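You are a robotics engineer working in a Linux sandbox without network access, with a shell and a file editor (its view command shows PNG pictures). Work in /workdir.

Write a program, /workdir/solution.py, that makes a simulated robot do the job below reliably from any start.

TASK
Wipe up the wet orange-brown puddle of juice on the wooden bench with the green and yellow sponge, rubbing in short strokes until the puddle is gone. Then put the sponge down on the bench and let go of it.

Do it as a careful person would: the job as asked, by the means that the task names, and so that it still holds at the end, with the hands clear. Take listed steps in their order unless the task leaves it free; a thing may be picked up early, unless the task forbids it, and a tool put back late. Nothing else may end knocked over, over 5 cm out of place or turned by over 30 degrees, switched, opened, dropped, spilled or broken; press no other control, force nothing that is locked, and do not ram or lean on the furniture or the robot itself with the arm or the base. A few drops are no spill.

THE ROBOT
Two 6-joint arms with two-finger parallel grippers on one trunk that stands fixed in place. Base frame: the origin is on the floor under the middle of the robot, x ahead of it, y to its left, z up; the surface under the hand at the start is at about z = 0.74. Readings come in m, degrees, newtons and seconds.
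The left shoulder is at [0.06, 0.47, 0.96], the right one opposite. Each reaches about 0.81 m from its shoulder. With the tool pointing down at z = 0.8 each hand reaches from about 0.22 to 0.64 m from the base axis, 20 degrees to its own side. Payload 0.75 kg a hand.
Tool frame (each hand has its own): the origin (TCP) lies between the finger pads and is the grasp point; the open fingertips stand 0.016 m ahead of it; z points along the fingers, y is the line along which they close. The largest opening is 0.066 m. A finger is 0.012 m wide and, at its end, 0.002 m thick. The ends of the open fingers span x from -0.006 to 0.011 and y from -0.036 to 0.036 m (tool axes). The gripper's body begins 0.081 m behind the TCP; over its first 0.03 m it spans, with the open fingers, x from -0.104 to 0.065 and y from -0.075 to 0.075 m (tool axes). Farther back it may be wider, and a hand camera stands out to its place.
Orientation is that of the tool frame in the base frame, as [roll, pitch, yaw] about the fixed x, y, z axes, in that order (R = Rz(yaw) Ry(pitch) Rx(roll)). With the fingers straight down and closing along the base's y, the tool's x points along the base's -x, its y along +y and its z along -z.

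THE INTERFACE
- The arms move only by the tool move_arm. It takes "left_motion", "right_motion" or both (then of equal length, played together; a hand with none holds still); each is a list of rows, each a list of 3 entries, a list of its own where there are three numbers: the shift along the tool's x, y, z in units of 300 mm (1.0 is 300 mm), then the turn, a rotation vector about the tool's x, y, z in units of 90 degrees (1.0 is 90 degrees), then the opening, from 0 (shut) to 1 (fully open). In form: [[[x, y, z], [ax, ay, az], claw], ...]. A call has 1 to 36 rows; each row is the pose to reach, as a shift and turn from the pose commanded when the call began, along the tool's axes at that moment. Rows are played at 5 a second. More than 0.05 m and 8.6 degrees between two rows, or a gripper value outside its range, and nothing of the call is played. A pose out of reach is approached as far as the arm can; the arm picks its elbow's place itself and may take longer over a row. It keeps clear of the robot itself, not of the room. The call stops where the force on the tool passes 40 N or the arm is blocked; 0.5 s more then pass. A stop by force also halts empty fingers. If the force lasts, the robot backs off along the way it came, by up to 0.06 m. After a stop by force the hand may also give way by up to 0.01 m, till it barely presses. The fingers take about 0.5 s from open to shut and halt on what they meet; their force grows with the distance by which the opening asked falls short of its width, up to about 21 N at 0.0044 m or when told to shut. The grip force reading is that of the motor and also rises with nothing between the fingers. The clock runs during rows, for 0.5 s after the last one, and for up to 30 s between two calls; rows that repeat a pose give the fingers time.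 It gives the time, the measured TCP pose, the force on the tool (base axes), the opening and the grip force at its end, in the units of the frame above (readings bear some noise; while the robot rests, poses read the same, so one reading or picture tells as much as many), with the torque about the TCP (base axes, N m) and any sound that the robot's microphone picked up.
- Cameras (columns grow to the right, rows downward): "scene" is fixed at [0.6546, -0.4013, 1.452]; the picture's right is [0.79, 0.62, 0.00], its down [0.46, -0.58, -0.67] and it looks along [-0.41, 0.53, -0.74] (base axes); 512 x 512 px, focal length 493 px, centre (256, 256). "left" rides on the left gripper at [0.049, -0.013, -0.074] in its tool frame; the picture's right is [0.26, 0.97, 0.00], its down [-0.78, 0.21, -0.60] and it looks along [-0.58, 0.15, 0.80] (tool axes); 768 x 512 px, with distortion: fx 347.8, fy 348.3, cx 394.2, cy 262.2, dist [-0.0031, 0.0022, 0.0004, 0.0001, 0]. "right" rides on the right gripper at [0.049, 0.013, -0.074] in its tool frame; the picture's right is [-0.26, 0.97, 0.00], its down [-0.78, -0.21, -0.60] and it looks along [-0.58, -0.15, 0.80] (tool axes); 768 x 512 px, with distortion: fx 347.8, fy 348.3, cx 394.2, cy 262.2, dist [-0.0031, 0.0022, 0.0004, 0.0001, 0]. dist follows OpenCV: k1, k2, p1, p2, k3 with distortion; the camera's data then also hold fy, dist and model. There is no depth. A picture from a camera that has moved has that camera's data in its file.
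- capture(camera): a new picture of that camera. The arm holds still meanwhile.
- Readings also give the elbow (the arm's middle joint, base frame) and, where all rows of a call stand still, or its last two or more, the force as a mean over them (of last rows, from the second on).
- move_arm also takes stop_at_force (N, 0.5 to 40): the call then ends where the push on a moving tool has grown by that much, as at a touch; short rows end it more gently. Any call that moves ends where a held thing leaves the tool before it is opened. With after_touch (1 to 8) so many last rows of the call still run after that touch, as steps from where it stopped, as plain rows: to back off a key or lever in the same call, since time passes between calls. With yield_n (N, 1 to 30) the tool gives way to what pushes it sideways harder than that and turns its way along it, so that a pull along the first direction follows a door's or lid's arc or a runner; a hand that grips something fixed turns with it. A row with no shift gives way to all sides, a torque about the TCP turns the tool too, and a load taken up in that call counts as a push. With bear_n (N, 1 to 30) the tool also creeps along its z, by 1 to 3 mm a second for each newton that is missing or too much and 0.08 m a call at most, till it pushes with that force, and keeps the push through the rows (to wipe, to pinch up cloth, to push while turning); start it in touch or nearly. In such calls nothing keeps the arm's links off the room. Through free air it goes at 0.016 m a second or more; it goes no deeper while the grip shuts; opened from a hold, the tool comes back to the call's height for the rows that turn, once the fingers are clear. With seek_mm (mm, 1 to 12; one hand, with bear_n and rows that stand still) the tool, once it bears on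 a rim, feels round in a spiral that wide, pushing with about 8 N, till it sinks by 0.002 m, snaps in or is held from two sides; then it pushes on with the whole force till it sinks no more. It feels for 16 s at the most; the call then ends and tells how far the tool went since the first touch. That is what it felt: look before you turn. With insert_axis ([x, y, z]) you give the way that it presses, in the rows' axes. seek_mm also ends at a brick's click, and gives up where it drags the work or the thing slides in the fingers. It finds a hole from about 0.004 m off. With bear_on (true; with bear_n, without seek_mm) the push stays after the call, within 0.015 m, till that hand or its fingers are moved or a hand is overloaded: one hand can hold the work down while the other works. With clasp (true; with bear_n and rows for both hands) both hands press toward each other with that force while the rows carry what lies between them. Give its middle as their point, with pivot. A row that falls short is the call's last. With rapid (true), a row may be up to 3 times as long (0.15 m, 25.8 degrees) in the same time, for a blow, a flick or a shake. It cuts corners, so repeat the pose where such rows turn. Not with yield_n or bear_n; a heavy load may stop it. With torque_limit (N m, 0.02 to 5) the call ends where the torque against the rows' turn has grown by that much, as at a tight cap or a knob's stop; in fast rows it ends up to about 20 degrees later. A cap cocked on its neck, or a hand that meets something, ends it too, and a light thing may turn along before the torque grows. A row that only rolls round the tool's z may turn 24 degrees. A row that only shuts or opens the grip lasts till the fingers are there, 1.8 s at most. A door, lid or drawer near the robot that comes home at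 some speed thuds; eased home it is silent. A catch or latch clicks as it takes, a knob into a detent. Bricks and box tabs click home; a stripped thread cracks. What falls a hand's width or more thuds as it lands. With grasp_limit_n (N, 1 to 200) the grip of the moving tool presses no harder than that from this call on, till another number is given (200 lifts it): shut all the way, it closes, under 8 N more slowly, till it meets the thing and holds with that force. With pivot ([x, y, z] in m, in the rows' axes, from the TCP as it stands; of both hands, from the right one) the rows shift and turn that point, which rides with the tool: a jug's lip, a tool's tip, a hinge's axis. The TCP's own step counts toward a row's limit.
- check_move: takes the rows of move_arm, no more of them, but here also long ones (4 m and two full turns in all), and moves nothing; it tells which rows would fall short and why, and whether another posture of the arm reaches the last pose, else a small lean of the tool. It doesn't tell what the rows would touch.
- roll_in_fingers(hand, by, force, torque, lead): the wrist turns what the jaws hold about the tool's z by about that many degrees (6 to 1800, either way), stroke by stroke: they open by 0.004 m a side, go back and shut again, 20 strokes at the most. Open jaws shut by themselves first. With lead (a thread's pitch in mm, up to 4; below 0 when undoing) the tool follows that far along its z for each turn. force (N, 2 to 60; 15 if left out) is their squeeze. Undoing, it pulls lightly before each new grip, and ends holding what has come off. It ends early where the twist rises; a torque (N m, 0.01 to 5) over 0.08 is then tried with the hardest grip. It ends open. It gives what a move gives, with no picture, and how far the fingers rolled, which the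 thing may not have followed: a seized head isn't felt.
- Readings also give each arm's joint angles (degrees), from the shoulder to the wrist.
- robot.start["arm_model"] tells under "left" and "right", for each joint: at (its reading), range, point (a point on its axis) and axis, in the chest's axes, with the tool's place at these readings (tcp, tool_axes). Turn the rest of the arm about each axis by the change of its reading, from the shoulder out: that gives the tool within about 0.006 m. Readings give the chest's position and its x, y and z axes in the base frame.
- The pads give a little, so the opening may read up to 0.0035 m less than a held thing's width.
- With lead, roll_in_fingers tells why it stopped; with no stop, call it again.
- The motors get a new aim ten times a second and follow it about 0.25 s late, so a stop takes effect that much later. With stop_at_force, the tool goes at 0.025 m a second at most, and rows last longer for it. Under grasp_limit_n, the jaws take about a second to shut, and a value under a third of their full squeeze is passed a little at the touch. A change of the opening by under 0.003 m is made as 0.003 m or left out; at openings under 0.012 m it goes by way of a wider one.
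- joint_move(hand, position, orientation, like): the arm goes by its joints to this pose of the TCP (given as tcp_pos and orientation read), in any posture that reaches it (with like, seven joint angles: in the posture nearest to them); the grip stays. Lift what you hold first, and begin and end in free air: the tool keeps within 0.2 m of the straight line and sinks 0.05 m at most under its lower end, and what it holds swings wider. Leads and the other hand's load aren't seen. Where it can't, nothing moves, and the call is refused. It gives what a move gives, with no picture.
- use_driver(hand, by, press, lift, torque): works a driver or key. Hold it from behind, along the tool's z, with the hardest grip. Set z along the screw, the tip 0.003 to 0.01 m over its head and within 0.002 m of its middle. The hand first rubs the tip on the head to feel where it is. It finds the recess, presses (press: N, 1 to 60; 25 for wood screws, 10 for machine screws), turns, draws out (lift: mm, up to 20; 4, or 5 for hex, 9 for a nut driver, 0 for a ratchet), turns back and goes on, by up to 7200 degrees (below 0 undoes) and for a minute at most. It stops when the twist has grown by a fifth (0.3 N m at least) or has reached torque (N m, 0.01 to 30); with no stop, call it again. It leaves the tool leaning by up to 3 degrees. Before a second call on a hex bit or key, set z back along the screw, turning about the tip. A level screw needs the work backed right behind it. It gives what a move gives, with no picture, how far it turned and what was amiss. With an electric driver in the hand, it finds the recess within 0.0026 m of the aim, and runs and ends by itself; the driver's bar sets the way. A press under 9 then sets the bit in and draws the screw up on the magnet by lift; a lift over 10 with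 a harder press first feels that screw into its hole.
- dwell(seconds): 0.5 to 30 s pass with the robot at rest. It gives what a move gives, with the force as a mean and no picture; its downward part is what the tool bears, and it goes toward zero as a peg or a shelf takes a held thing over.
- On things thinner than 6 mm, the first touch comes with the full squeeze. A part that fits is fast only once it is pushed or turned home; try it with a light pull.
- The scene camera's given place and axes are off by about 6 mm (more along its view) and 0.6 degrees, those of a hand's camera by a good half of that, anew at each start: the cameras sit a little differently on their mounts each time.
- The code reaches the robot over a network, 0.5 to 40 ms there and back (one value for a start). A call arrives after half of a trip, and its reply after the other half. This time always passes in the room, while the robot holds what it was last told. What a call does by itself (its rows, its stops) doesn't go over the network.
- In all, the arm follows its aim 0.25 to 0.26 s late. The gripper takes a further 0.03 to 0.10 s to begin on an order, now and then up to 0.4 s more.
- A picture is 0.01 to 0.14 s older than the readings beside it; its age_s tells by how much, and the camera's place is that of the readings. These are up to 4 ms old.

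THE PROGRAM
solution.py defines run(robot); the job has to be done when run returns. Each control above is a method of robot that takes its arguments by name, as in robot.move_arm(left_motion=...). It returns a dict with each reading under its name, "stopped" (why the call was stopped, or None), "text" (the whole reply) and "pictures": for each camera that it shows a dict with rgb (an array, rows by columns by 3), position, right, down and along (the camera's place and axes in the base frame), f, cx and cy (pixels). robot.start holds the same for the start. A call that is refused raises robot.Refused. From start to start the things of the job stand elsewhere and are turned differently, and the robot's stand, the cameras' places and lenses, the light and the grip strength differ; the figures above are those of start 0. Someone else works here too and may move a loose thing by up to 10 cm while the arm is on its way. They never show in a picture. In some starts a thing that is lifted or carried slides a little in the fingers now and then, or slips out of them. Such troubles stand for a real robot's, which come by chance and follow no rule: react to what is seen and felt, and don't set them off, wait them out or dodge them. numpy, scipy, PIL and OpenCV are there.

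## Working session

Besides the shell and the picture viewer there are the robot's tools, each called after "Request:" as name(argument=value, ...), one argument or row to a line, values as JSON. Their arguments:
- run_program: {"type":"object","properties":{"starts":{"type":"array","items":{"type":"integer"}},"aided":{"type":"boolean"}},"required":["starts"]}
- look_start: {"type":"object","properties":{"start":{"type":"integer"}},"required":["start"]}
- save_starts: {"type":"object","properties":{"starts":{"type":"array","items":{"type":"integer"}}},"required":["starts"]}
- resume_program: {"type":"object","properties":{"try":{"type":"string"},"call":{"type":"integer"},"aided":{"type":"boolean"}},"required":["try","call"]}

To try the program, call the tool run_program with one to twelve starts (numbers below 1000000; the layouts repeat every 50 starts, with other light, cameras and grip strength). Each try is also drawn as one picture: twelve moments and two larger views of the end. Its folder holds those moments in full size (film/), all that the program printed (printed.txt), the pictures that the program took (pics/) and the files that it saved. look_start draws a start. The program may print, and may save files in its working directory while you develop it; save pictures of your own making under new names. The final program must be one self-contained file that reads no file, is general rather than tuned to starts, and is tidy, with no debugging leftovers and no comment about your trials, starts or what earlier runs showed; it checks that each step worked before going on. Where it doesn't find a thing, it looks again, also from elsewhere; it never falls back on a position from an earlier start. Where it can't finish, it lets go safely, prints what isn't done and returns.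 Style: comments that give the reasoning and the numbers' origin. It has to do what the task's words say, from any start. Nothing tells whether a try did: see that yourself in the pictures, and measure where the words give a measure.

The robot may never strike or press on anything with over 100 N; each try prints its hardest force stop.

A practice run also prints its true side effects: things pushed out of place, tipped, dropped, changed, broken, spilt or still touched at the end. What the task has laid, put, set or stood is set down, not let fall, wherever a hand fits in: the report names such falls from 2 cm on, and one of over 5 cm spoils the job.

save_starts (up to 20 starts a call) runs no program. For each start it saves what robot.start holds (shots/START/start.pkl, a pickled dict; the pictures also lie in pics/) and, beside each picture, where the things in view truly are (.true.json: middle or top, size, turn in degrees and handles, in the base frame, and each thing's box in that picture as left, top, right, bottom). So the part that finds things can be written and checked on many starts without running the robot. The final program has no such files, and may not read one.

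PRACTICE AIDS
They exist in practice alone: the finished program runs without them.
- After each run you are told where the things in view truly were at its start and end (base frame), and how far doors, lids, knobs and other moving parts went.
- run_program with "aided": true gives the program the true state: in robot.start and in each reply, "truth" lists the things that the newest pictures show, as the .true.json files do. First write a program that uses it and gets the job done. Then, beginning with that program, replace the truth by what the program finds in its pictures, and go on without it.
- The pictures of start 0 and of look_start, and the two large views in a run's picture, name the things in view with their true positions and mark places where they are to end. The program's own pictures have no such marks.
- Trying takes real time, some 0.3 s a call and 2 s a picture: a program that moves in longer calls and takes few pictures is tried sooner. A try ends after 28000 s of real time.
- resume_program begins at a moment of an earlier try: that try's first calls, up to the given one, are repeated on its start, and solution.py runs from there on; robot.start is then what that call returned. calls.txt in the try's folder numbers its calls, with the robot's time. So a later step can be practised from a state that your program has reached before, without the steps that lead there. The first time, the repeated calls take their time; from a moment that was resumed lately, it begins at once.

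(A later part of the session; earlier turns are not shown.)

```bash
def grasp_poses(arm, top, heading, lean):
    """The poses that a grasp needs: hovering, at the sponge's top, and down round the sponge, pushed 10 mm."""
    side, frame = push_side(arm, top, heading), turn(heading * UP)
    rolled, upright = tool_axes(heading, lean, side * ROLL), tool_axes(heading, lean)
    return [(top + frame @ approach_point(0.08, lean, side) - rolled @ TIPS, rolled),
            (top - rolled @ TIPS, rolled),
            (top + frame @ [0, side * 0.01, -DEPTH] - upright @ TIPS, upright)]


def look_again(arm, last):
    """The sponge after a small step; None if it is lost, or has shifted or tipped more than a nudge does."""
    sponge = follow_sponge(arm.look(), last)
    steady = (sponge and np.linalg.norm(sponge.top - last.top) < 0.015
              and np.linalg.norm(turn_of(sponge.axes @ last.axes.T)) < np.radians(8))
    return sponge if steady else None


def descend(arm, sponge, lean):
    """Come down to just above the sponge, about halving the distance between two looks."""
    side = push_side(arm, sponge.top, heading_of(arm.axes))
    for height in (0.045, 0.025, 0.015, 0.008):
        high = height > 0.02  # lower down, a turn would upset the tips' place by more than it mends
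        axes = sponge.axes @ tool_axes(0, lean, side * ROLL) if high else arm.axes
        aim = sponge.top + sponge.axes @ approach_point(height, lean, side) - axes @ TIPS
        arm.go(arm.tcp + levelled(sponge) @ (aim - arm.tcp), axes, step=0.015 if high else 0.006, settle=2)
        if (sponge := look_again(arm, sponge)) is None:
            return None
    return sponge


def slip_over(arm, sponge):
    """Get the fingers round the sponge, as with a shoehorn; tells whether they are seen to be round it.

    The lower finger comes down beside the sponge and nudges it along the bench. Touching the one side,
    it leaves the whole play to the other finger, which then passes the far edge.
    """
    side, level = np.sign(roll_in(arm, sponge)), levelled(sponge) @ sponge.axes
    for _ in range(12):  # 4 mm down and 3.2 mm sideways a step, the slant of the way so far
        along, across, height = tips_in(arm, sponge) * [1, side, 1]
        half = 0.033 * abs(np.sin(roll_in(arm, sponge)))  # each tip is this far above or below their middle
        if height < -half - 0.002:
            break
        # The upper finger keeps above the pad until it is over the edge; the lower one pushes only from beside it.
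        drop = 0.004 if across > -0.0003 else np.clip(height + half - 0.004, 0, 0.004)
        push = 0.0032 if height < half else np.clip(0.0005 - across, 0, 0.0032)
        arm.go(arm.tcp + level @ [np.clip(-0.002 - along, -0.002, 0.002), side * push, -drop], step=0.003)
        if (sponge := look_again(arm, sponge)) is None:
            return False
    else:
        return False
    square_up(arm, sponge, [0, 0, -DEPTH - height], step=0.002)
    sponge = follow_sponge(arm.look(), sponge)
    return bool(sponge) and tips_in(arm, sponge)[2] < -2 / 3 * DEPTH and abs(roll_in(arm, sponge)) < ROLL


def holding(arm):
    """Empty fingers at rest read next to nothing, the squeezed sponge about 5 N."""
    return arm.grip > 2.0


def squeeze(arm):
    """Close on the sponge and tell whether it is there; empty fingers are opened again."""
    arm.set_claw(SQUEEZE)
    if holding(arm):
        return True
    arm.set_claw(1.0)
    return False


def pick_up(arm, sponge, lean):
    sponge = descend(arm, sponge, lean)
    held = sponge and slip_over(arm, sponge) and squeeze(arm)
    arm.rest_z, arm.posture = arm.tcp[2], turn(-heading_of(arm.axes) * UP) @ arm.axes
    if not held:
        raise NotHeld


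# ---------------------------------------------------------------------------------------- using the sponge

def check_grip(arm):
    """The grip force is the test: the soft sponge can end a call as having "left the tool" while it is held."""
    if not holding(arm):
        raise NotHeld


def bring(arm, point, height, axes, step):
    """Bring the sponge to `height` over a point, again if the joints' friction leaves it over 9 mm off."""
    tcp = np.r_[point[:2], arm.rest_z + height]
    for _ in range(4):
        stopped = arm.go(tcp, axes, step)
        check_grip(arm)
        if not stopped and np.linalg.norm(tcp - arm.tcp) < 0.009:
            return


def carry(arm, point):
    """Lift the sponge and take it level to a point, where it points away from the shoulder."""
    bring(arm, arm.tcp, CARRY, None, 0.008)
    bring(arm, point, CARRY, turn(arm.outward(point) * UP) @ arm.posture, 0.02)


def touch_down(arm, force):
    """Lower the sponge to just over the bench, then let the arm feel its way until it bears with `force` (N)."""
    bring(arm, arm.tcp, 0.003, None, 0.005)
    arm.play([(arm.tcp, arm.axes)] * 6, bear_n=force)


def spread_over(low, high, cover):
    """Middles of strips that reach `cover` to each side and overlap by half, from `low` to `high`."""
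    count = int(np.ceil((high - low) / cover - 1))
    return np.linspace(low + cover, high - cover, count) if count > 1 else [(low + high) / 2]


def rubbing_places(arm, wet, margin):
    """Where to rub so that the wet cells and the margin are covered, and the direction of the strokes.

    The strokes run across the line from the shoulder: the first joint makes them, and the height holds.
    """
    frame = turn(arm.outward(np.r_[wet.mean(0), 0]) * UP)[:, :2]
    local = wet @ frame[:2]
    low, high = local.min(0) - margin, local.max(0) + margin
    # The sponge wipes with its length less the round corners, and with its squeezed width of 44 mm.
    lanes = spread_over(low[0], high[0], LENGTH / 2 - 0.005)
    centres = spread_over(low[1], high[1], STROKE / 2 + 0.022)
    return [frame @ [lane, centre] for k, lane in enumerate(lanes)
            for centre in (centres[::-1] if k % 2 else centres)], frame[:, 1]


def rub(arm, wet, margin):
    """Rub to and fro twice at each place, at 0.1 m/s and with 3 N: the foam lies flat but stays in the grip."""
    places, across = rubbing_places(arm, wet, margin)
    carry(arm, places[0])
    touch_down(arm, 2)
    axes = turn((bearing(across) - np.pi / 2) * UP) @ arm.posture
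    for place in places:
        ways = [-1, 1, -1, 1, -1, 0]
        while ways:
            ends = [(place + arm.tcp[2] * UP + way * STROKE / 2 * across, axes) for way in ways]
            strokes = [arm.line(a, b, step=0.021) for a, b in zip([(arm.tcp, arm.axes)] + ends, ends)]
            stopped = arm.play(sum(strokes, [])[:36], bear_n=3)
            check_grip(arm)
            # After a stop, go on with the stroke that follows the one which was cut short.
            row = re.search(r"row (\d+)", stopped or "")
            ways = ways[1 + np.searchsorted(np.cumsum([len(s) for s in strokes]), int(row[1])):] if row else []


# ---------------------------------------------------------------------------------------- letting go

def back_out(arm):
    """Without sight: back by more than half the sponge's length, and up by the depth of the grip."""
    arm.go(arm.tcp + turn(heading_of(arm.axes) * UP) @ [-0.065, 0, DEPTH], step=0.006)


def slide_off(arm):
    """Open the fingers and draw them back along the sponge; tells whether it was seen to stay behind.

    Going straight up, fingers with so little play could wedge the sponge, lift it and let it fall.
    """
    arm.set_claw(1.0)
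    guess = Sponge(arm.tcp + arm.axes @ TIPS + DEPTH * UP, turn(heading_of(arm.axes) * UP), 0)
    laid = sponge = follow_sponge(arm.look(), guess)
    # Sliding is for a sponge that is squarely between the fingers, with a third of the grip's depth at least.
    if not (laid and np.all(abs(tips_in(arm, laid)[:2]) < [LENGTH / 2, 0.012]) and tips_in(arm, laid)[2] < -DEPTH / 3
            and max(abs(skew_in(arm, laid)), abs(roll_in(arm, laid))) < 2 * ROLL):
        back_out(arm)
        return False
    for way in (0.006, 0.02, 0.02, 0.02, 0.02, 0.02):  # the short first step mainly centres the fingers
        _, across, height = tips_in(arm, sponge)
        # The arm sinks as it draws in, so the tips are kept up, 13 mm under the sponge's top.
        square_up(arm, sponge, [-way, -across, np.clip(-0.013 - height, 0, 0.007)], step=0.006)
        sponge = follow_sponge(arm.look(), sponge)
        if (sponge is None or np.linalg.norm(sponge.top - laid.top) > 0.03
                or angle_between(sponge.axes[:, 2], laid.axes[:, 2]) > np.radians(7)):
            return False  # it is dragged along or tipped
        if tips_in(arm, sponge)[0] < -LENGTH / 2 - 0.012:  # a finger's width behind its end
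            return True
    return False


def let_go(arm, spot):
    """Leave the sponge on the bench. The hand rises only once it is seen or felt to be empty."""
    for _ in range(4):
        if slide_off(arm) or not squeeze(arm):
            arm.rise()
            return
        with suppress(NotHeld):
            carry(arm, spot)
            touch_down(arm, 1)
    raise Stuck("the sponge clings to the open fingers")


# ---------------------------------------------------------------------------------------- the job

class Job:
    def __init__(self, robot):
        self.robot = robot
        self.left, self.right = Arm(robot, "left"), Arm(robot, "right")
        self.puddle = self.close_up = None  # the puddle's mask as first found, and as the left camera sees it
        self.wet = None                     # the places that are still to be wiped
        self.spot = None                    # where the sponge is laid down
        self.rounds, self.failures, self.dry = 0, Counter(), False

    def scene(self):
        return View(self.robot.capture(camera="scene")["pictures"]["scene"])

    def views(self):
        """Fresh views for a search: the scene camera with the arms out of its way, then each hand's own side."""
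        self.left.park()
        self.right.park()
        yield self.scene(), True
        for arm in (self.right, self.left):
            for x, y in ((0.42, 0.1), (0.34, -0.06), (0.5, 0.04), (0.48, 0.28)):
                yield arm.look_at(np.array([x, y * np.sign(arm.shoulder[1]), BENCH_Z])), False
            arm.park()

    def search_puddle(self):
        for view, _ in self.views():
            if (puddle := find_puddle(view)) is not None:
                return view, puddle
        raise Stuck("no puddle is to be seen")

    def search_sponge(self):
        for view, fixed in self.views():
            if sponge := find_sponge(view, fixed):
                return sponge
        raise Stuck("the sponge is not to be seen lying flat on the bench")

    def choose_spot(self, view, sponge):
        """A place on bare wood, well in reach of both arms and, if it can be, 0.1 m from the juice."""
        points = np.dstack([MAP, np.full(MAP.shape[:2], BENCH_Z + HEIGHT)])
        spare = np.minimum(*(arm.spare_reach(points, tool_axes(0, 0)) for arm in (self.left, self.right)))
        strange = (abs(redness(view)) > 0.08) & (np.linalg.norm(MAP - sponge.top[:2], axis=2) > 0.09)
        clutter = cv2.blur(strange.astype(np.float32), (65, 65))  # 13 cm: the sponge and the fingers' way out
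        score = np.minimum(spare, 0.08) + 2 * np.minimum(distance_to(self.puddle), 0.1) - 0.3 * clutter
        # The hands reach in to 0.22 m; nearer than 0.30 m they would have no room to back off the sponge.
        score[(MAP[..., 0] < 0.30) | (spare < 0.02)] = -np.inf
        return points[np.unravel_index(score.argmax(), score.shape)]

    def survey(self):
        """Find the puddle, the sponge and a spot for it; gives the sponge."""
        view = View(self.robot.start["pictures"]["scene"])
        sponge, self.puddle = find_sponge(view, fixed=True), find_puddle(view)
        if self.puddle is None:
            view, self.puddle = self.search_puddle()
        sponge = sponge or self.search_sponge()
        self.wet, self.spot = MAP[self.puddle], self.choose_spot(view, sponge)
        # The last check is made from this same pose, so it is known to show the juice, and where.
        self.right.park()
        self.close_up = find_puddle(self.left.look_at(middle(self.puddle)))
        return sponge

    def grasp_options(self, sponge):
        """Ways to take the sponge across its width, best first: arm, heading, lean, and whether it can then wipe."""
        places = np.array(rubbing_places(self.left, self.wet, MARGIN)[0]) + (BENCH_Z + HEIGHT) * UP
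        options = []
        for arm in (self.left, self.right):
            for heading in bearing(sponge.axes[:, 0]) + np.array([0, np.pi]):
                swing = abs(wrap(heading - arm.outward(sponge.top)))
                for lean in np.radians([5, 15, 25, 35, -5, -15, -25]):  # leaning out gains 35 mm for 10 degrees
                    spare = min(arm.spare_reach(*pose) for pose in grasp_poses(arm, sponge.top, heading, lean))
                    at_juice = arm.spare_reach(places, tool_axes(arm.outward(places.mean(0)), lean)).min()
                    wipes = arm is self.left and at_juice > 0.015
                    # Best are a lean of 7 degrees, little twist, and an elbow that is not stretched out, where its
                    # friction reads as tens of newtons. Changing hands is put level with a lean of 30 degrees.
                    cost = (3 * (lean - np.radians(7)) ** 2 + 0.3 * max(swing - np.radians(70), 0)
                            + 20 * max(0.03 - spare, 0) + (8 * max(0.04 - at_juice, 0) if wipes else 0.45)
                            + 0.04 * self.failures[arm, lean])
                    if spare > 0.005 and swing < np.radians(135):  # short of the end of the wrist's range
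                        options.append((cost, arm, heading, lean, wipes))
        return [option[1:] for option in sorted(options, key=lambda option: option[0])]

    def plan_grasp(self, sponge):
        """The best option that the robot confirms: if possible, also for a sponge 15 mm nearer to its stand."""
        options = self.grasp_options(sponge)
        for slack in (0.015, 0):
            for arm, heading, lean, wipes in options:
                (self.right if arm is self.left else self.left).park()
                arm.rise()
                if arm.can_reach(grasp_poses(arm, sponge.top - [slack, 0, 0], heading, lean)):
                    return arm, heading, lean, wipes
        raise Stuck("the sponge lies out of reach")

    def wipe(self):
        """Rub, take the sponge aside, and rub once more if the scene camera plainly shows juice."""
        wet = self.wet
        for _ in range(2):
            # Juice that is left shows that the aim was off, so each further round reaches wider.
            rub(self.left, wet, min(MARGIN + 0.005 * self.rounds, 0.04))
            self.rounds += 1
            carry(self.left, self.spot)
            wet = juice_in(self.scene(), self.puddle, 0.14)  # the yellow foam, near by, reads up to 0.13
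            if not len(wet):
                return

    def attempt(self, sponge):
        """Take the sponge, wipe with it or bring it over, and lay it down.

        Gives the sponge as it was last seen (None if it was not), and whether the wiping ran to its end.
        """
        arm, heading, lean, wipes = self.plan_grasp(sponge)
        arm.go(*grasp_poses(arm, sponge.top, heading, lean)[0])
        seen = find_sponge(arm.look())
        if seen is None:
            return None, False
        # Farther off than the two cameras' errors together, it has been moved, and the plan no longer holds.
        seen = facing(seen, heading)
        if (np.linalg.norm((seen.top - sponge.top)[:2]) > 0.035
                or abs(wrap(bearing(seen.axes[:, 0]) - heading)) > np.radians(17)):
            return seen, False
        try:
            pick_up(arm, seen, lean)
            if wipes:
                self.wipe()
            else:
                carry(arm, self.spot)
            touch_down(arm, 1)
        except NotHeld:
            self.failures[arm, lean] += 1
            wipes = False
        let_go(arm, self.spot)
        return find_sponge(arm.look()), wipes

    def juice_left(self):
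        """Wet places: by a close look, which shows even a film, then by the scene camera with the arm away."""
        if self.close_up is not None:
            wet = juice_in(self.left.look_at(middle(self.puddle)), self.close_up, 0.07)  # just over the grain
            if len(wet):
                return wet + (middle(self.puddle) - middle(self.close_up))[:2]
        self.left.park()
        return juice_in(self.scene(), self.puddle, 0.1)

    def work(self):
        sponge = self.survey()
        for _ in range(ATTEMPTS):
            sponge, wiped = self.attempt(sponge)
            if wiped:
                self.wet = self.juice_left()
                self.dry = not len(self.wet)
            sponge = sponge or self.search_sponge()
            if self.dry:
                return
        raise Stuck("juice is still to be seen" if wiped else "the sponge could not be kept in the grip")


def run(robot):
    job = Job(robot)
    try:
        job.work()
    except (Stuck, robot.Refused) as why:
        print("Not done:", "laying the sponge down;" if job.dry else "wiping up the juice;", why)
    for arm in (job.left, job.right):
        if arm.claw < 1.0:  # whatever has gone wrong, the sponge is set down before the fingers open
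            with suppress(NotHeld):
                touch_down(arm, 1)
            arm.set_claw(1.0)
            back_out(arm)
        arm.park()
EOF
cat > dbg.py <<'EOF'


# ======== practice overlay
import sys as _sys
np.set_printoptions(precision=1, suppress=True, linewidth=200)
_out = open('log.txt', 'w')
def log(*a): print(*a, file=_out, flush=True)
_S = dict(arm=None, shots=0)
def _caller():
    f = _sys._getframe(2)
    while f.f_code.co_name in ('look_again', 'go', 'bring', '_w'): f = f.f_back
    return f.f_code.co_name
_TAG = dict(descend='down', slip_over='diag', slide_off='out', attempt='see')
def _state(tag, sponge):
    arm = _S['arm']
    if sponge is None: return log('  %-6s' % tag, '#%d' % _S['shots'], 'NONE')
    H = turn(heading_of(arm.axes) * UP).T
    sponge = facing(sponge, heading_of(arm.axes))
    log('  %-6s' % tag, '#%d' % _S['shots'], 'q %.2f' % sponge.support, 'tips', tips_in(arm, sponge) * 1000, 'roll %.1f' % np.degrees(roll_in(arm, sponge)),
        'yaw %.1f' % -np.degrees(skew_in(arm, sponge)), 'n', np.degrees(H @ sponge.axes[:, 2])[:2], 'top', sponge.top * 1000, 'z %.1f' % (arm.tcp[2] * 1000))
def _wrap(owner, name, after):
    f = getattr(owner, name) if owner else globals()[name]
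    def _w(*a, **k):
        c = _caller()
        try:
            r = f(*a, **k)
        except NotHeld:
            if name in ('check_grip', 'pick_up'): log('NOTHELD in', name, c)
            raise
        after(c, r, *a, **k)
        return r
    setattr(owner, name, _w) if owner else globals().__setitem__(name, _w)
def _a_note(c, r, arm, reply): arm.reply = reply
_wrap(Arm, 'note', _a_note)
def _a_look(c, r, arm):
    _S['arm'] = arm; _S['shots'] += 1
_wrap(Arm, 'look', _a_look)
def _a_play(c, r, arm, poses, **k):
    p = arm.reply
    if r or c in ('rub', 'carry', 'touch_down', 'set_claw'):
        log('  %-6s' % (('STOP ' if r else '') + c), 't %.1f' % p['time'], 'tcp', arm.tcp * 1000, 'F', np.array(p[arm.hand + '_ft_force']), 'gap %.1f' % (p[arm.hand + '_finger_gap'] * 1000), 'grip', arm.grip, (r or '').split(';')[0])
    for line in p['text'].splitlines():
        if 'sound' in line.lower() or 'thud' in line.lower() or 'short' in line.lower(): log('TEXT', c, line[:200])
_wrap(Arm, 'play', _a_play)
_wrap(None, 'fit_fingers', lambda c, r, *a: log('  mount', r[0] * 1000, '%.2f' % r[1]))
_wrap(None, 'follow_sponge', lambda c, r, *a: _state(_TAG.get(c, c), r))
def _a_find(c, r, view, fixed=False):
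    if c == 'attempt': _state('see', r)
    elif c != 'follow_sponge': log('find', c, fixed, None if r is None else (r.top * 1000, round(r.support, 2)))
_wrap(None, 'find_sponge', _a_find)
_wrap(None, 'check_grip', lambda *a: None)
_wrap(None, 'pick_up', lambda c, r, arm, *a: log('held z %.1f gap %.1f grip %.1f' % (arm.tcp[2] * 1000, arm.reply[arm.hand + '_finger_gap'] * 1000, arm.grip)))
_wrap(None, 'slide_off', lambda c, r, *a: r or log('SLIDE_OFF failed'))
_wrap(None, 'back_out', lambda c, r, *a: log('BACK_OUT'))
_wrap(None, 'squeeze', lambda c, r, *a: c == 'let_go' and log('REGRIP', r))
def _a_juice(c, r, view, patch, level):
    red = redness(view)
    np.savez_compressed(('red%d' if level < 0.1 else 'scene%d') % _S['shots'], red=red, ref=patch)
    log('left', level, len(r) * 4, 'max %.3f' % np.nanmax(np.r_[0, red[distance_to(patch) < 0.012]]), 'nan %.2f' % np.isnan(red[patch]).mean())
_wrap(None, 'juice_in', _a_juice)
_wrap(Job, 'survey', lambda c, r, j: log('puddle', middle(j.puddle)[:2] * 1000, j.puddle.sum() * 4, 'ref', None if j.close_up is None else ((middle(j.close_up) - middle(j.puddle))[:2] * 1000, int(j.close_up.sum() * 4)), 'spot', j.spot[:2] * 1000))
_wrap(Job, 'plan_grasp', lambda c, r, j, s: log('grasp', r[0].hand, s.top[:2] * 1000, 'swing %.0f lean %.0f' % (np.degrees(wrap(r[1] - r[0].outward(s.top))), np.degrees(r[2])), 'wipes', r[3]))
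_wrap(Job, 'work', lambda c, r, j: log('END dry', j.dry, 'rounds', j.rounds, 't', j.left.reply['time']))
EOF
cat > mk.sh <<'EOF'
#!/bin/bash
# mk.sh [final]  : build solution.py with or without the practice overlay
cd /workdir
if [ "$1" = final ]; then cp dev/final.py solution.py; else cat dev/final.py dev/dbg.py $1 > solution.py; fi
python3 -m py_compile solution.py && rm -rf __pycache__ && echo built
EOF
cat > sm.sh <<'EOF'
#!/bin/bash
# short summary of the logs of a run number
for d in $(ls -d /workdir/runs/$1_start* | sort -V); do echo "== $(basename $d) $(cat $d/printed.txt | head -c 300) stops:$(grep -c 'STOP.*held thing' $d/log.txt)"; grep -v "^  rub \|^  carry\|^  down .* q \|^  diag .* q \|^  mount\|^  touch\|^  see .* q \|^  set_claw\|^  out .* q \|^  STOP.*held thing\|^find survey True (\|^held" $d/log.txt | sed 's/array//g; s/np.float64//g' | cut -c1-${2:-125} | tr '\n' '|' | sed 's/  */ /g'; echo; done
EOF
chmod +x mk.sh; ./mk.sh; awk 'length>120' final.py; python3 -m pyflakes final.py 2>&1 | head; wc final.py
```

```text
built
python3.13: No module named pyflakes
  846  5506 41087 final.py
```

```bash
cd /workdir/dev; python3 - <<'EOF'
s=open('final.py').read()
old=s[s.index("            # After a stop, go on with the stroke that follows"):s.index("\n\n# ---------------------------------------------------------------------------------------- letting go")]
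new='''            # After a stop, go on with the stroke that was cut short; one is struck off at least, so this ends.
            row = re.search(r"row (\\d+)", stopped or "")
            done = np.searchsorted(np.cumsum([len(stroke) for stroke in strokes]), int(row[1])) if row else len(ways)
            ways = ways[max(done, 1):]
'''
open('final.py','w').write(s.replace(old,new))
EOF
grep -n -A8 "After a stop" final.py; ./mk.sh
```

```text
631:            # After a stop, go on with the stroke that was cut short; one is struck off at least, so this ends.
632-            row = re.search(r"row (\d+)", stopped or "")
633-            done = np.searchsorted(np.cumsum([len(stroke) for stroke in strokes]), int(row[1])) if row else len(ways)
634-            ways = ways[max(done, 1):]
635-
636-
637-# ---------------------------------------------------------------------------------------- letting go
638-
639-def back_out(arm):
built
```

Request:
run_program(
  starts=[15,16,18,20,21,22,23,24,27,28,31,32],
)

```text
start 15: the program ran to its end; ended at 124 s after 110 calls; force stops 0; side effects: none; picture: runs/014_start15/film.png
truly, at the start (base frame, m): sponge middle [0.415, 0.009, 0.756]; work bench top [0.685, 0.42, 0.74], turned -90.0 degrees; right key socket middle [0.445, 0.346, 0.747], slid to -0.0 (shut 0.0, open 0.0); end key socket middle [0.463, 0.347, 0.747], slid to -0.0 (shut 0.0, open 0.0); down key socket middle [0.444, 0.365, 0.747], slid to -0.0 (shut 0.0, open 0.0); page down key socket middle [0.482, 0.348, 0.747], slid to -0.0 (shut 0.0, open 0.0); up key socket middle [0.462, 0.366, 0.747], slid to -0.0 (shut 0.0, open 0.0); left key socket middle [0.443, 0.384, 0.747], slid to -0.0 (shut 0.0, open 0.0); page up key socket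 middle [0.501, 0.349, 0.747], slid to -0.0 (shut 0.0, open 0.0); enter key socket middle [0.481, 0.379, 0.747], slid to -0.0 (shut 0.0, open 0.0); shift key socket middle [0.461, 0.392, 0.747], slid to -0.0 (shut 0.0, open 0.0); home key socket middle [0.52, 0.35, 0.747], slid to -0.0 (shut 0.0, open 0.0); backslash key socket middle [0.5, 0.372, 0.747], slid to -0.0 (shut 0.0, open 0.0); ctrl key socket middle [0.442, 0.403, 0.747], slid to -0.0 (shut 0.0, open 0.0); back key socket middle [0.519, 0.378, 0.747], slid to -0.0 (shut 0.0, open 0.0); fn key socket middle [0.441, 0.422, 0.747], slid to -0.0 (shut 0.0, open 0.0)
truly, at the end (base frame, m): sponge middle [0.297, 0.005, 0.756]; work bench top [0.685, 0.42, 0.74], turned -90.0 degrees; down key socket middle [0.444, 0.365, 0.747], slid to -0.0 (shut 0.0, open 0.0); left key socket middle [0.443, 0.384, 0.747], slid to -0.0 (shut 0.0, open 0.0); right key socket middle [0.445, 0.346, 0.747], slid to -0.0 (shut 0.0, open 0.0); ctrl key socket middle [0.442, 0.403, 0.747], slid to -0.0 (shut 0.0, open 0.0); fn key socket middle [0.441, 0.422, 0.747], slid to -0.0 (shut 0.0, open 0.0); up key socket middle [0.462, 0.366, 0.747], slid to -0.0 (shut 0.0, open 0.0); end key socket middle [0.463, 0.347, 0.747], slid to -0.0 (shut 0.0, open 0.0); shift key socket middle [0.461, 0.392, 0.747], slid to -0.0 (shut 0.0, open 0.0); slash key socket middle [0.46, 0.418, 0.747], slid to -0.0 (shut 0.0, open 0.0); enter key socket middle [0.481, 0.379, 0.747], slid to -0.0 (shut 0.0, open 0.0); page down key socket middle [0.482, 0.348, 0.747], slid to -0.0 (shut 0.0, open 0.0); quote key socket middle [0.479, 0.409, 0.747], slid to -0.0 (shut 0.0, open 0.0); semicolon key socket middle [0.478, 0.428, 0.747], slid to -0.0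 (shut 0.0, open 0.0); backslash key socket middle [0.5, 0.372, 0.747], slid to -0.0 (shut 0.0, open 0.0)
truly, parts that move: right key socket slides from 0 (shut) to 0 (open) mm: -0 at the start, -0 to -0 on the way, -0 at the end; end key socket slides from 0 (shut) to 0 (open) mm: -0 at the start, -0 to -0 on the way, -0 at the end; down key socket slides from 0 (shut) to 0 (open) mm: -0 at the start, -0 to -0 on the way, -0 at the end; page down key socket slides from 0 (shut) to 0 (open) mm: -0 at the start, -0 to -0 on the way, -0 at the end; up key socket slides from 0 (shut) to 0 (open) mm: -0 at the start, -0 to -0 on the way, -0 at the end; left key socket slides from 0 (shut) to 0 (open) mm: -0 at the start, -0 to -0 on the way, -0 at the end; page up key socket slides from 0 (shut) to 0 (open) mm: -0 at the start, -0 to -0 on the way, -0 at the end; enter key socket slides from 0 (shut) to 0 (open) mm: -0 at the start, -0 to -0 on the way, -0 at the end

start 16: the program ran to its end; ended at 119 s after 104 calls; force stops 0; side effects: none; picture: runs/014_start16/film.png
truly, at the start (base frame, m): sponge middle [0.328, -0.154, 0.756]; work bench top [0.735, 0.32, 0.74], turned -90.0 degrees; right key socket middle [0.495, 0.246, 0.747], slid to -0.0 (shut 0.0, open 0.0); down key socket middle [0.494, 0.265, 0.747], slid to -0.0 (shut 0.0, open 0.0); end key socket middle [0.514, 0.247, 0.747], slid to -0.0 (shut 0.0, open 0.0); left key socket middle [0.493, 0.284, 0.747], slid to -0.0 (shut 0.0, open 0.0); up key socket middle [0.513, 0.266, 0.747], slid to -0.0 (shut 0.0, open 0.0); page down key socket middle [0.533, 0.248, 0.747], slid to -0.0 (shut 0.0, open 0.0); shift key socket middle [0.511, 0.292, 0.747], slid to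 -0.0 (shut 0.0, open 0.0); page up key socket middle [0.551, 0.249, 0.747], slid to -0.0 (shut 0.0, open 0.0); enter key socket middle [0.531, 0.278, 0.747], slid to -0.0 (shut 0.0, open 0.0); backslash key socket middle [0.55, 0.272, 0.747], slid to -0.0 (shut 0.0, open 0.0); home key socket middle [0.57, 0.25, 0.747], slid to -0.0 (shut 0.0, open 0.0); quote key socket middle [0.529, 0.309, 0.747], slid to -0.0 (shut 0.0, open 0.0); close bracket key socket middle [0.549, 0.296, 0.747], slid to -0.0 (shut 0.0, open 0.0); back key socket middle [0.569, 0.278, 0.747], slid to -0.0 (shut 0.0, open 0.0)
truly, at the end (base frame, m): sponge middle [0.303, -0.003, 0.756]; work bench top [0.735, 0.32, 0.74], turned -90.0 degrees; ctrl key socket middle [0.492, 0.303, 0.747], slid to -0.0 (shut 0.0, open 0.0); left key socket middle [0.493, 0.284, 0.747], slid to -0.0 (shut 0.0, open 0.0); down key socket middle [0.494, 0.265, 0.747], slid to -0.0 (shut 0.0, open 0.0); shift key socket middle [0.511, 0.292, 0.747], slid to -0.0 (shut 0.0, open 0.0); right key socket middle [0.495, 0.246, 0.747], slid to -0.0 (shut 0.0, open 0.0); letter keycap middle [0.521, 0.461, 0.768], turned -90.0 degrees; half-built keyboard middle [0.525, 0.39, 0.75], turned -87.0 degrees; up key socket middle [0.513, 0.266, 0.747], slid to -0.0 (shut 0.0, open 0.0); letter keycap middle [0.52, 0.48, 0.768], turned -90.0 degrees; quote key socket middle [0.529, 0.309, 0.747], slid to -0.0 (shut 0.0, open 0.0); end key socket middle [0.514, 0.247, 0.747], slid to -0.0 (shut 0.0, open 0.0); letter keycap middle [0.519, 0.499, 0.768], turned -90.0 degrees; enter key socket middle [0.531, 0.278, 0.747], slid to -0.0 (shut 0.0, open 0.0); letter keycap middle [0.54, 0.467, 0.768], turned -90.0 degrees
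truly, parts that move: right key socket slides from 0 (shut) to 0 (open) mm: -0 at the start, -0 to -0 on the way, -0 at the end; down key socket slides from 0 (shut) to 0 (open) mm: -0 at the start, -0 to -0 on the way, -0 at the end; end key socket slides from 0 (shut) to 0 (open) mm: -0 at the start, -0 to -0 on the way, -0 at the end; left key socket slides from 0 (shut) to 0 (open) mm: -0 at the start, -0 to -0 on the way, -0 at the end; up key socket slides from 0 (shut) to 0 (open) mm: -0 at the start, -0 to -0 on the way, -0 at the end; page down key socket slides from 0 (shut) to 0 (open) mm: -0 at the start, -0 to -0 on the way, -0 at the end; shift key socket slides from 0 (shut) to 0 (open) mm: -0 at the start, -0 to -0 on the way, -0 at the end; page up key socket slides from 0 (shut) to 0 (open) mm: -0 at the start, -0 to -0 on the way, -0 at the end

start 18: the program ran to its end; ended at 80 s after 65 calls; force stops 0; side effects: none; picture: runs/014_start18/film.png
truly, at the start (base frame, m): sponge middle [0.498, 0.034, 0.756]; work bench top [0.735, 0.42, 0.74], turned -90.0 degrees; right key socket middle [0.495, 0.346, 0.747], slid to -0.0 (shut 0.0, open 0.0); down key socket middle [0.494, 0.365, 0.747], slid to -0.0 (shut 0.0, open 0.0); end key socket middle [0.514, 0.347, 0.747], slid to -0.0 (shut 0.0, open 0.0); left key socket middle [0.493, 0.384, 0.747], slid to -0.0 (shut 0.0, open 0.0); up key socket middle [0.513, 0.366, 0.747], slid to -0.0 (shut 0.0, open 0.0); page down key socket middle [0.533, 0.348, 0.747], slid to -0.0 (shut 0.0, open 0.0); ctrl key socket middle [0.492, 0.403, 0.747], slid to -0.0 (shut 0.0, open 0.0); shift key socket middle [0.511, 0.392, 0.747], slid to -0.0 (shut 0.0, open 0.0);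 fn key socket middle [0.491, 0.422, 0.747], slid to -0.0 (shut 0.0, open 0.0); enter key socket middle [0.531, 0.378, 0.747], slid to -0.0 (shut 0.0, open 0.0); page up key socket middle [0.552, 0.349, 0.747], slid to -0.0 (shut 0.0, open 0.0); slash key socket middle [0.51, 0.418, 0.747], slid to -0.0 (shut 0.0, open 0.0); backslash key socket middle [0.55, 0.372, 0.747], slid to -0.0 (shut 0.0, open 0.0); quote key socket middle [0.529, 0.409, 0.747], slid to -0.0 (shut 0.0, open 0.0)
truly, at the end (base frame, m): sponge middle [0.296, -0.012, 0.756]; work bench top [0.735, 0.42, 0.74], turned -90.0 degrees; down key socket middle [0.494, 0.365, 0.747], slid to -0.0 (shut 0.0, open 0.0); right key socket middle [0.495, 0.346, 0.747], slid to -0.0 (shut 0.0, open 0.0); left key socket middle [0.493, 0.384, 0.747], slid to -0.0 (shut 0.0, open 0.0); ctrl key socket middle [0.492, 0.403, 0.747], slid to -0.0 (shut 0.0, open 0.0); fn key socket middle [0.491, 0.422, 0.747], slid to -0.0 (shut 0.0, open 0.0); up key socket middle [0.513, 0.366, 0.747], slid to -0.0 (shut 0.0, open 0.0); end key socket middle [0.514, 0.347, 0.747], slid to -0.0 (shut 0.0, open 0.0); shift key socket middle [0.511, 0.392, 0.747], slid to -0.0 (shut 0.0, open 0.0); slash key socket middle [0.51, 0.418, 0.747], slid to -0.0 (shut 0.0, open 0.0); enter key socket middle [0.531, 0.378, 0.747], slid to -0.0 (shut 0.0, open 0.0); page down key socket middle [0.533, 0.348, 0.747], slid to -0.0 (shut 0.0, open 0.0); quote key socket middle [0.529, 0.409, 0.747], slid to -0.0 (shut 0.0, open 0.0); semicolon key socket middle [0.528, 0.428, 0.747], slid to -0.0 (shut 0.0, open 0.0); backslash key socket middle [0.55, 0.372, 0.747], slid to -0.0 (shut 0.0, open 0.0)
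truly, parts that move: right key socket slides from 0 (shut) to 0 (open) mm: -0 at the start, -0 to -0 on the way, -0 at the end; down key socket slides from 0 (shut) to 0 (open) mm: -0 at the start, -0 to -0 on the way, -0 at the end; end key socket slides from 0 (shut) to 0 (open) mm: -0 at the start, -0 to -0 on the way, -0 at the end; left key socket slides from 0 (shut) to 0 (open) mm: -0 at the start, -0 to -0 on the way, -0 at the end; up key socket slides from 0 (shut) to 0 (open) mm: -0 at the start, -0 to -0 on the way, -0 at the end; page down key socket slides from 0 (shut) to 0 (open) mm: -0 at the start, -0 to -0 on the way, -0 at the end; ctrl key socket slides from 0 (shut) to 0 (open) mm: -0 at the start, -0 to -0 on the way, -0 at the end; shift key socket slides from 0 (shut) to 0 (open) mm: -0 at the start, -0 to -0 on the way, -0 at the end

start 20: the program ran to its end; ended at 120 s after 104 calls; force stops 0; side effects: none; picture: runs/014_start20/film.png
truly, at the start (base frame, m): sponge middle [0.461, -0.153, 0.756]; work bench top [0.735, 0.37, 0.74], turned -90.0 degrees; right key socket middle [0.495, 0.296, 0.747], slid to -0.0 (shut 0.0, open 0.0); down key socket middle [0.494, 0.315, 0.747], slid to -0.0 (shut 0.0, open 0.0); end key socket middle [0.514, 0.297, 0.747], slid to -0.0 (shut 0.0, open 0.0); up key socket middle [0.513, 0.316, 0.747], slid to -0.0 (shut 0.0, open 0.0); page down key socket middle [0.533, 0.298, 0.747], slid to -0.0 (shut 0.0, open 0.0); page up key socket middle [0.551, 0.299, 0.747], slid to -0.0 (shut 0.0, open 0.0); enter key socket middle [0.531, 0.328, 0.747], slid to -0.0 (shut 0.0, open 0.0); backslash key socket middle [0.55, 0.322, 0.747], slid to -0.0 (shut 0.0, open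 0.0); home key socket middle [0.57, 0.3, 0.747], slid to -0.0 (shut 0.0, open 0.0); close bracket key socket middle [0.549, 0.346, 0.747], slid to -0.0 (shut 0.0, open 0.0); back key socket middle [0.569, 0.328, 0.747], slid to -0.0 (shut 0.0, open 0.0); equals key socket middle [0.567, 0.356, 0.747], slid to -0.0 (shut 0.0, open 0.0)
truly, at the end (base frame, m): sponge middle [0.3, -0.011, 0.756]; work bench top [0.735, 0.37, 0.74], turned -90.0 degrees; fn key socket middle [0.491, 0.372, 0.747], slid to -0.0 (shut 0.0, open 0.0); ctrl key socket middle [0.492, 0.353, 0.747], slid to -0.0 (shut 0.0, open 0.0); left key socket middle [0.493, 0.334, 0.747], slid to -0.0 (shut 0.0, open 0.0); down key socket middle [0.494, 0.315, 0.747], slid to -0.0 (shut 0.0, open 0.0); right key socket middle [0.495, 0.296, 0.747], slid to -0.0 (shut 0.0, open 0.0); slash key socket middle [0.51, 0.368, 0.747], slid to -0.0 (shut 0.0, open 0.0); dot key socket middle [0.509, 0.387, 0.747], slid to -0.0 (shut 0.0, open 0.0); shift key socket middle [0.511, 0.342, 0.747], slid to -0.0 (shut 0.0, open 0.0); up key socket middle [0.513, 0.316, 0.747], slid to -0.0 (shut 0.0, open 0.0); end key socket middle [0.514, 0.297, 0.747], slid to -0.0 (shut 0.0, open 0.0); quote key socket middle [0.529, 0.359, 0.747], slid to -0.0 (shut 0.0, open 0.0); semicolon key socket middle [0.528, 0.378, 0.747], slid to -0.0 (shut 0.0, open 0.0); enter key socket middle [0.531, 0.328, 0.747], slid to -0.0 (shut 0.0, open 0.0); page down key socket middle [0.533, 0.298, 0.747], slid to -0.0 (shut 0.0, open 0.0)
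truly, parts that move: right key socket slides from 0 (shut) to 0 (open) mm: -0 at the start, -0 to -0 on the way, -0 at the end; down key socket slides from 0 (shut) to 0 (open) mm: -0 at the start, -0 to -0 on the way, -0 at the end; end key socket slides from 0 (shut) to 0 (open) mm: -0 at the start, -0 to -0 on the way, -0 at the end; up key socket slides from 0 (shut) to 0 (open) mm: -0 at the start, -0 to -0 on the way, -0 at the end; page down key socket slides from 0 (shut) to 0 (open) mm: -0 at the start, -0 to -0 on the way, -0 at the end; page up key socket slides from 0 (shut) to 0 (open) mm: -0 at the start, -0 to -0 on the way, -0 at the end; enter key socket slides from 0 (shut) to 0 (open) mm: -0 at the start, -0 to -0 on the way, -0 at the end; backslash key socket slides from 0 (shut) to 0 (open) mm: -0 at the start, -0 to -0 on the way, -0 at the end

start 21: the program ran to its end; ended at 124 s after 110 calls; force stops 0; side effects: none; picture: runs/014_start21/film.png
truly, at the start (base frame, m): sponge middle [0.43, -0.089, 0.756]; work bench top [0.685, 0.32, 0.74], turned -90.0 degrees; right key socket middle [0.445, 0.246, 0.747], slid to -0.0 (shut 0.0, open 0.0); end key socket middle [0.464, 0.247, 0.747], slid to -0.0 (shut 0.0, open 0.0); down key socket middle [0.444, 0.265, 0.747], slid to -0.0 (shut 0.0, open 0.0); up key socket middle [0.463, 0.266, 0.747], slid to -0.0 (shut 0.0, open 0.0); page down key socket middle [0.483, 0.248, 0.747], slid to -0.0 (shut 0.0, open 0.0); left key socket middle [0.443, 0.284, 0.747], slid to -0.0 (shut 0.0, open 0.0); page up key socket middle [0.501, 0.249, 0.747], slid to -0.0 (shut 0.0, open 0.0); ctrl key socket middle [0.442, 0.303, 0.747], slid to -0.0 (shut 0.0, open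 0.0); enter key socket middle [0.481, 0.278, 0.747], slid to -0.0 (shut 0.0, open 0.0); backslash key socket middle [0.5, 0.272, 0.747], slid to -0.0 (shut 0.0, open 0.0); home key socket middle [0.52, 0.25, 0.747], slid to -0.0 (shut 0.0, open 0.0); fn key socket middle [0.441, 0.322, 0.747], slid to -0.0 (shut 0.0, open 0.0); back key socket middle [0.519, 0.278, 0.747], slid to -0.0 (shut 0.0, open 0.0); alt key socket middle [0.44, 0.34, 0.747], slid to -0.0 (shut 0.0, open 0.0)
truly, at the end (base frame, m): sponge middle [0.305, -0.031, 0.756]; work bench top [0.685, 0.32, 0.74], turned -90.0 degrees; ctrl key socket middle [0.442, 0.303, 0.747], slid to -0.0 (shut 0.0, open 0.0); left key socket middle [0.443, 0.284, 0.747], slid to -0.0 (shut 0.0, open 0.0); slash key socket middle [0.46, 0.318, 0.747], slid to -0.0 (shut 0.0, open 0.0); down key socket middle [0.444, 0.265, 0.747], slid to -0.0 (shut 0.0, open 0.0); shift key socket middle [0.461, 0.292, 0.747], slid to -0.0 (shut 0.0, open 0.0); half-built keyboard middle [0.475, 0.39, 0.75], turned -87.0 degrees; right key socket middle [0.445, 0.246, 0.747], slid to -0.0 (shut 0.0, open 0.0); quote key socket middle [0.479, 0.309, 0.747], slid to -0.0 (shut 0.0, open 0.0); up key socket middle [0.463, 0.266, 0.747], slid to -0.0 (shut 0.0, open 0.0); enter key socket middle [0.481, 0.278, 0.747], slid to -0.0 (shut 0.0, open 0.0); end key socket middle [0.464, 0.247, 0.747], slid to -0.0 (shut 0.0, open 0.0); open bracket key socket middle [0.498, 0.315, 0.747], slid to -0.0 (shut 0.0, open 0.0); close bracket key socket middle [0.499, 0.296, 0.747], slid to -0.0 (shut 0.0, open 0.0); page down key socket middle [0.483, 0.248, 0.747], slid to -0.0 (shut 0.0, open 0.0)
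truly, parts that move: right key socket slides from 0 (shut) to 0 (open) mm: -0 at the start, -0 to -0 on the way, -0 at the end; end key socket slides from 0 (shut) to 0 (open) mm: -0 at the start, -0 to -0 on the way, -0 at the end; down key socket slides from 0 (shut) to 0 (open) mm: -0 at the start, -0 to -0 on the way, -0 at the end; up key socket slides from 0 (shut) to 0 (open) mm: -0 at the start, -0 to -0 on the way, -0 at the end; page down key socket slides from 0 (shut) to 0 (open) mm: -0 at the start, -0 to -0 on the way, -0 at the end; left key socket slides from 0 (shut) to 0 (open) mm: -0 at the start, -0 to -0 on the way, -0 at the end; page up key socket slides from 0 (shut) to 0 (open) mm: -0 at the start, -0 to -0 on the way, -0 at the end; ctrl key socket slides from 0 (shut) to 0 (open) mm: -0 at the start, -0 to -0 on the way, -0 at the end

start 22: the program ran to its end; ended at 82 s after 65 calls; force stops 0; side effects: none; picture: runs/014_start22/film.png
truly, at the start (base frame, m): sponge middle [0.347, -0.09, 0.756]; work bench top [0.685, 0.37, 0.74], turned -90.0 degrees; right key socket middle [0.445, 0.296, 0.747], slid to -0.0 (shut 0.0, open 0.0); end key socket middle [0.463, 0.297, 0.747], slid to -0.0 (shut 0.0, open 0.0); down key socket middle [0.444, 0.315, 0.747], slid to -0.0 (shut 0.0, open 0.0); up key socket middle [0.462, 0.316, 0.747], slid to -0.0 (shut 0.0, open 0.0); page down key socket middle [0.482, 0.298, 0.747], slid to -0.0 (shut 0.0, open 0.0); left key socket middle [0.443, 0.334, 0.747], slid to -0.0 (shut 0.0, open 0.0); page up key socket middle [0.501, 0.299, 0.747], slid to -0.0 (shut 0.0, open 0.0); ctrl key socket middle [0.442, 0.353, 0.747], slid to -0.0 (shut 0.0, open 0.0);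 shift key socket middle [0.461, 0.342, 0.747], slid to -0.0 (shut 0.0, open 0.0); enter key socket middle [0.481, 0.329, 0.747], slid to -0.0 (shut 0.0, open 0.0); backslash key socket middle [0.5, 0.322, 0.747], slid to -0.0 (shut 0.0, open 0.0); home key socket middle [0.52, 0.3, 0.747], slid to -0.0 (shut 0.0, open 0.0); fn key socket middle [0.441, 0.372, 0.747], slid to -0.0 (shut 0.0, open 0.0); slash key socket middle [0.46, 0.368, 0.747], slid to -0.0 (shut 0.0, open 0.0)
truly, at the end (base frame, m): sponge middle [0.31, 0.0, 0.756]; work bench top [0.685, 0.37, 0.74], turned -90.0 degrees; ctrl key socket middle [0.442, 0.353, 0.747], slid to -0.0 (shut 0.0, open 0.0); left key socket middle [0.443, 0.334, 0.747], slid to -0.0 (shut 0.0, open 0.0); down key socket middle [0.444, 0.315, 0.747], slid to -0.0 (shut 0.0, open 0.0); right key socket middle [0.445, 0.296, 0.747], slid to -0.0 (shut 0.0, open 0.0); shift key socket middle [0.461, 0.342, 0.747], slid to -0.0 (shut 0.0, open 0.0); up key socket middle [0.462, 0.316, 0.747], slid to -0.0 (shut 0.0, open 0.0); end key socket middle [0.463, 0.297, 0.747], slid to -0.0 (shut 0.0, open 0.0); quote key socket middle [0.479, 0.359, 0.747], slid to -0.0 (shut 0.0, open 0.0); enter key socket middle [0.481, 0.329, 0.747], slid to -0.0 (shut 0.0, open 0.0); page down key socket middle [0.482, 0.298, 0.747], slid to -0.0 (shut 0.0, open 0.0); half-built keyboard middle [0.475, 0.44, 0.75], turned -87.0 degrees; open bracket key socket middle [0.498, 0.365, 0.747], slid to -0.0 (shut 0.0, open 0.0); close bracket key socket middle [0.499, 0.346, 0.747], slid to -0.0 (shut 0.0, open 0.0); backslash key socket middle [0.5, 0.322, 0.747], slid to -0.0 (shut 0.0, open 0.0)
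truly, parts that move: right key socket slides from 0 (shut) to 0 (open) mm: -0 at the start, -0 to -0 on the way, -0 at the end; end key socket slides from 0 (shut) to 0 (open) mm: -0 at the start, -0 to -0 on the way, -0 at the end; down key socket slides from 0 (shut) to 0 (open) mm: -0 at the start, -0 to -0 on the way, -0 at the end; up key socket slides from 0 (shut) to 0 (open) mm: -0 at the start, -0 to -0 on the way, -0 at the end; page down key socket slides from 0 (shut) to 0 (open) mm: -0 at the start, -0 to -0 on the way, -0 at the end; left key socket slides from 0 (shut) to 0 (open) mm: -0 at the start, -0 to -0 on the way, -0 at the end; page up key socket slides from 0 (shut) to 0 (open) mm: -0 at the start, -0 to -0 on the way, -0 at the end; ctrl key socket slides from 0 (shut) to 0 (open) mm: -0 at the start, -0 to -0 on the way, -0 at the end

start 23: the program ran to its end; ended at 122 s after 108 calls; force stops 0; side effects: none; picture: runs/014_start23/film.png
truly, at the start (base frame, m): sponge middle [0.356, -0.186, 0.756]; work bench top [0.685, 0.37, 0.74], turned -90.0 degrees; right key socket middle [0.445, 0.296, 0.747], slid to -0.0 (shut 0.0, open 0.0); down key socket middle [0.444, 0.315, 0.747], slid to -0.0 (shut 0.0, open 0.0); left key socket middle [0.443, 0.334, 0.747], slid to -0.0 (shut 0.0, open 0.0); shift key socket middle [0.461, 0.342, 0.747], slid to -0.0 (shut 0.0, open 0.0); home key socket middle [0.52, 0.3, 0.747], slid to -0.0 (shut 0.0, open 0.0); fn key socket middle [0.441, 0.372, 0.747], slid to -0.0 (shut 0.0, open 0.0); alt key socket middle [0.44, 0.391, 0.747], slid to -0.0 (shut 0.0, open 0.0); red key switch middle [0.598, 0.353, 0.749], turned -85.0 degrees; half-built keyboard middle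 [0.475, 0.44, 0.75], turned -87.0 degrees
truly, at the end (base frame, m): sponge middle [0.3, -0.011, 0.756]; work bench top [0.685, 0.37, 0.74], turned -90.0 degrees; left key socket middle [0.443, 0.334, 0.747], slid to -0.0 (shut 0.0, open 0.0); down key socket middle [0.444, 0.315, 0.747], slid to -0.0 (shut 0.0, open 0.0); right key socket middle [0.445, 0.296, 0.747], slid to -0.0 (shut 0.0, open 0.0); shift key socket middle [0.461, 0.342, 0.747], slid to -0.0 (shut 0.0, open 0.0); up key socket middle [0.462, 0.316, 0.747], slid to -0.0 (shut 0.0, open 0.0); end key socket middle [0.463, 0.297, 0.747], slid to -0.0 (shut 0.0, open 0.0); enter key socket middle [0.481, 0.329, 0.747], slid to -0.0 (shut 0.0, open 0.0); page down key socket middle [0.482, 0.298, 0.747], slid to -0.0 (shut 0.0, open 0.0); half-built keyboard middle [0.475, 0.44, 0.75], turned -87.0 degrees; close bracket key socket middle [0.499, 0.346, 0.747], slid to -0.0 (shut 0.0, open 0.0); backslash key socket middle [0.5, 0.322, 0.747], slid to -0.0 (shut 0.0, open 0.0); page up key socket middle [0.501, 0.299, 0.747], slid to -0.0 (shut 0.0, open 0.0); equals key socket middle [0.517, 0.357, 0.747], slid to -0.0 (shut 0.0, open 0.0); back key socket middle [0.519, 0.328, 0.747], slid to -0.0 (shut 0.0, open 0.0)
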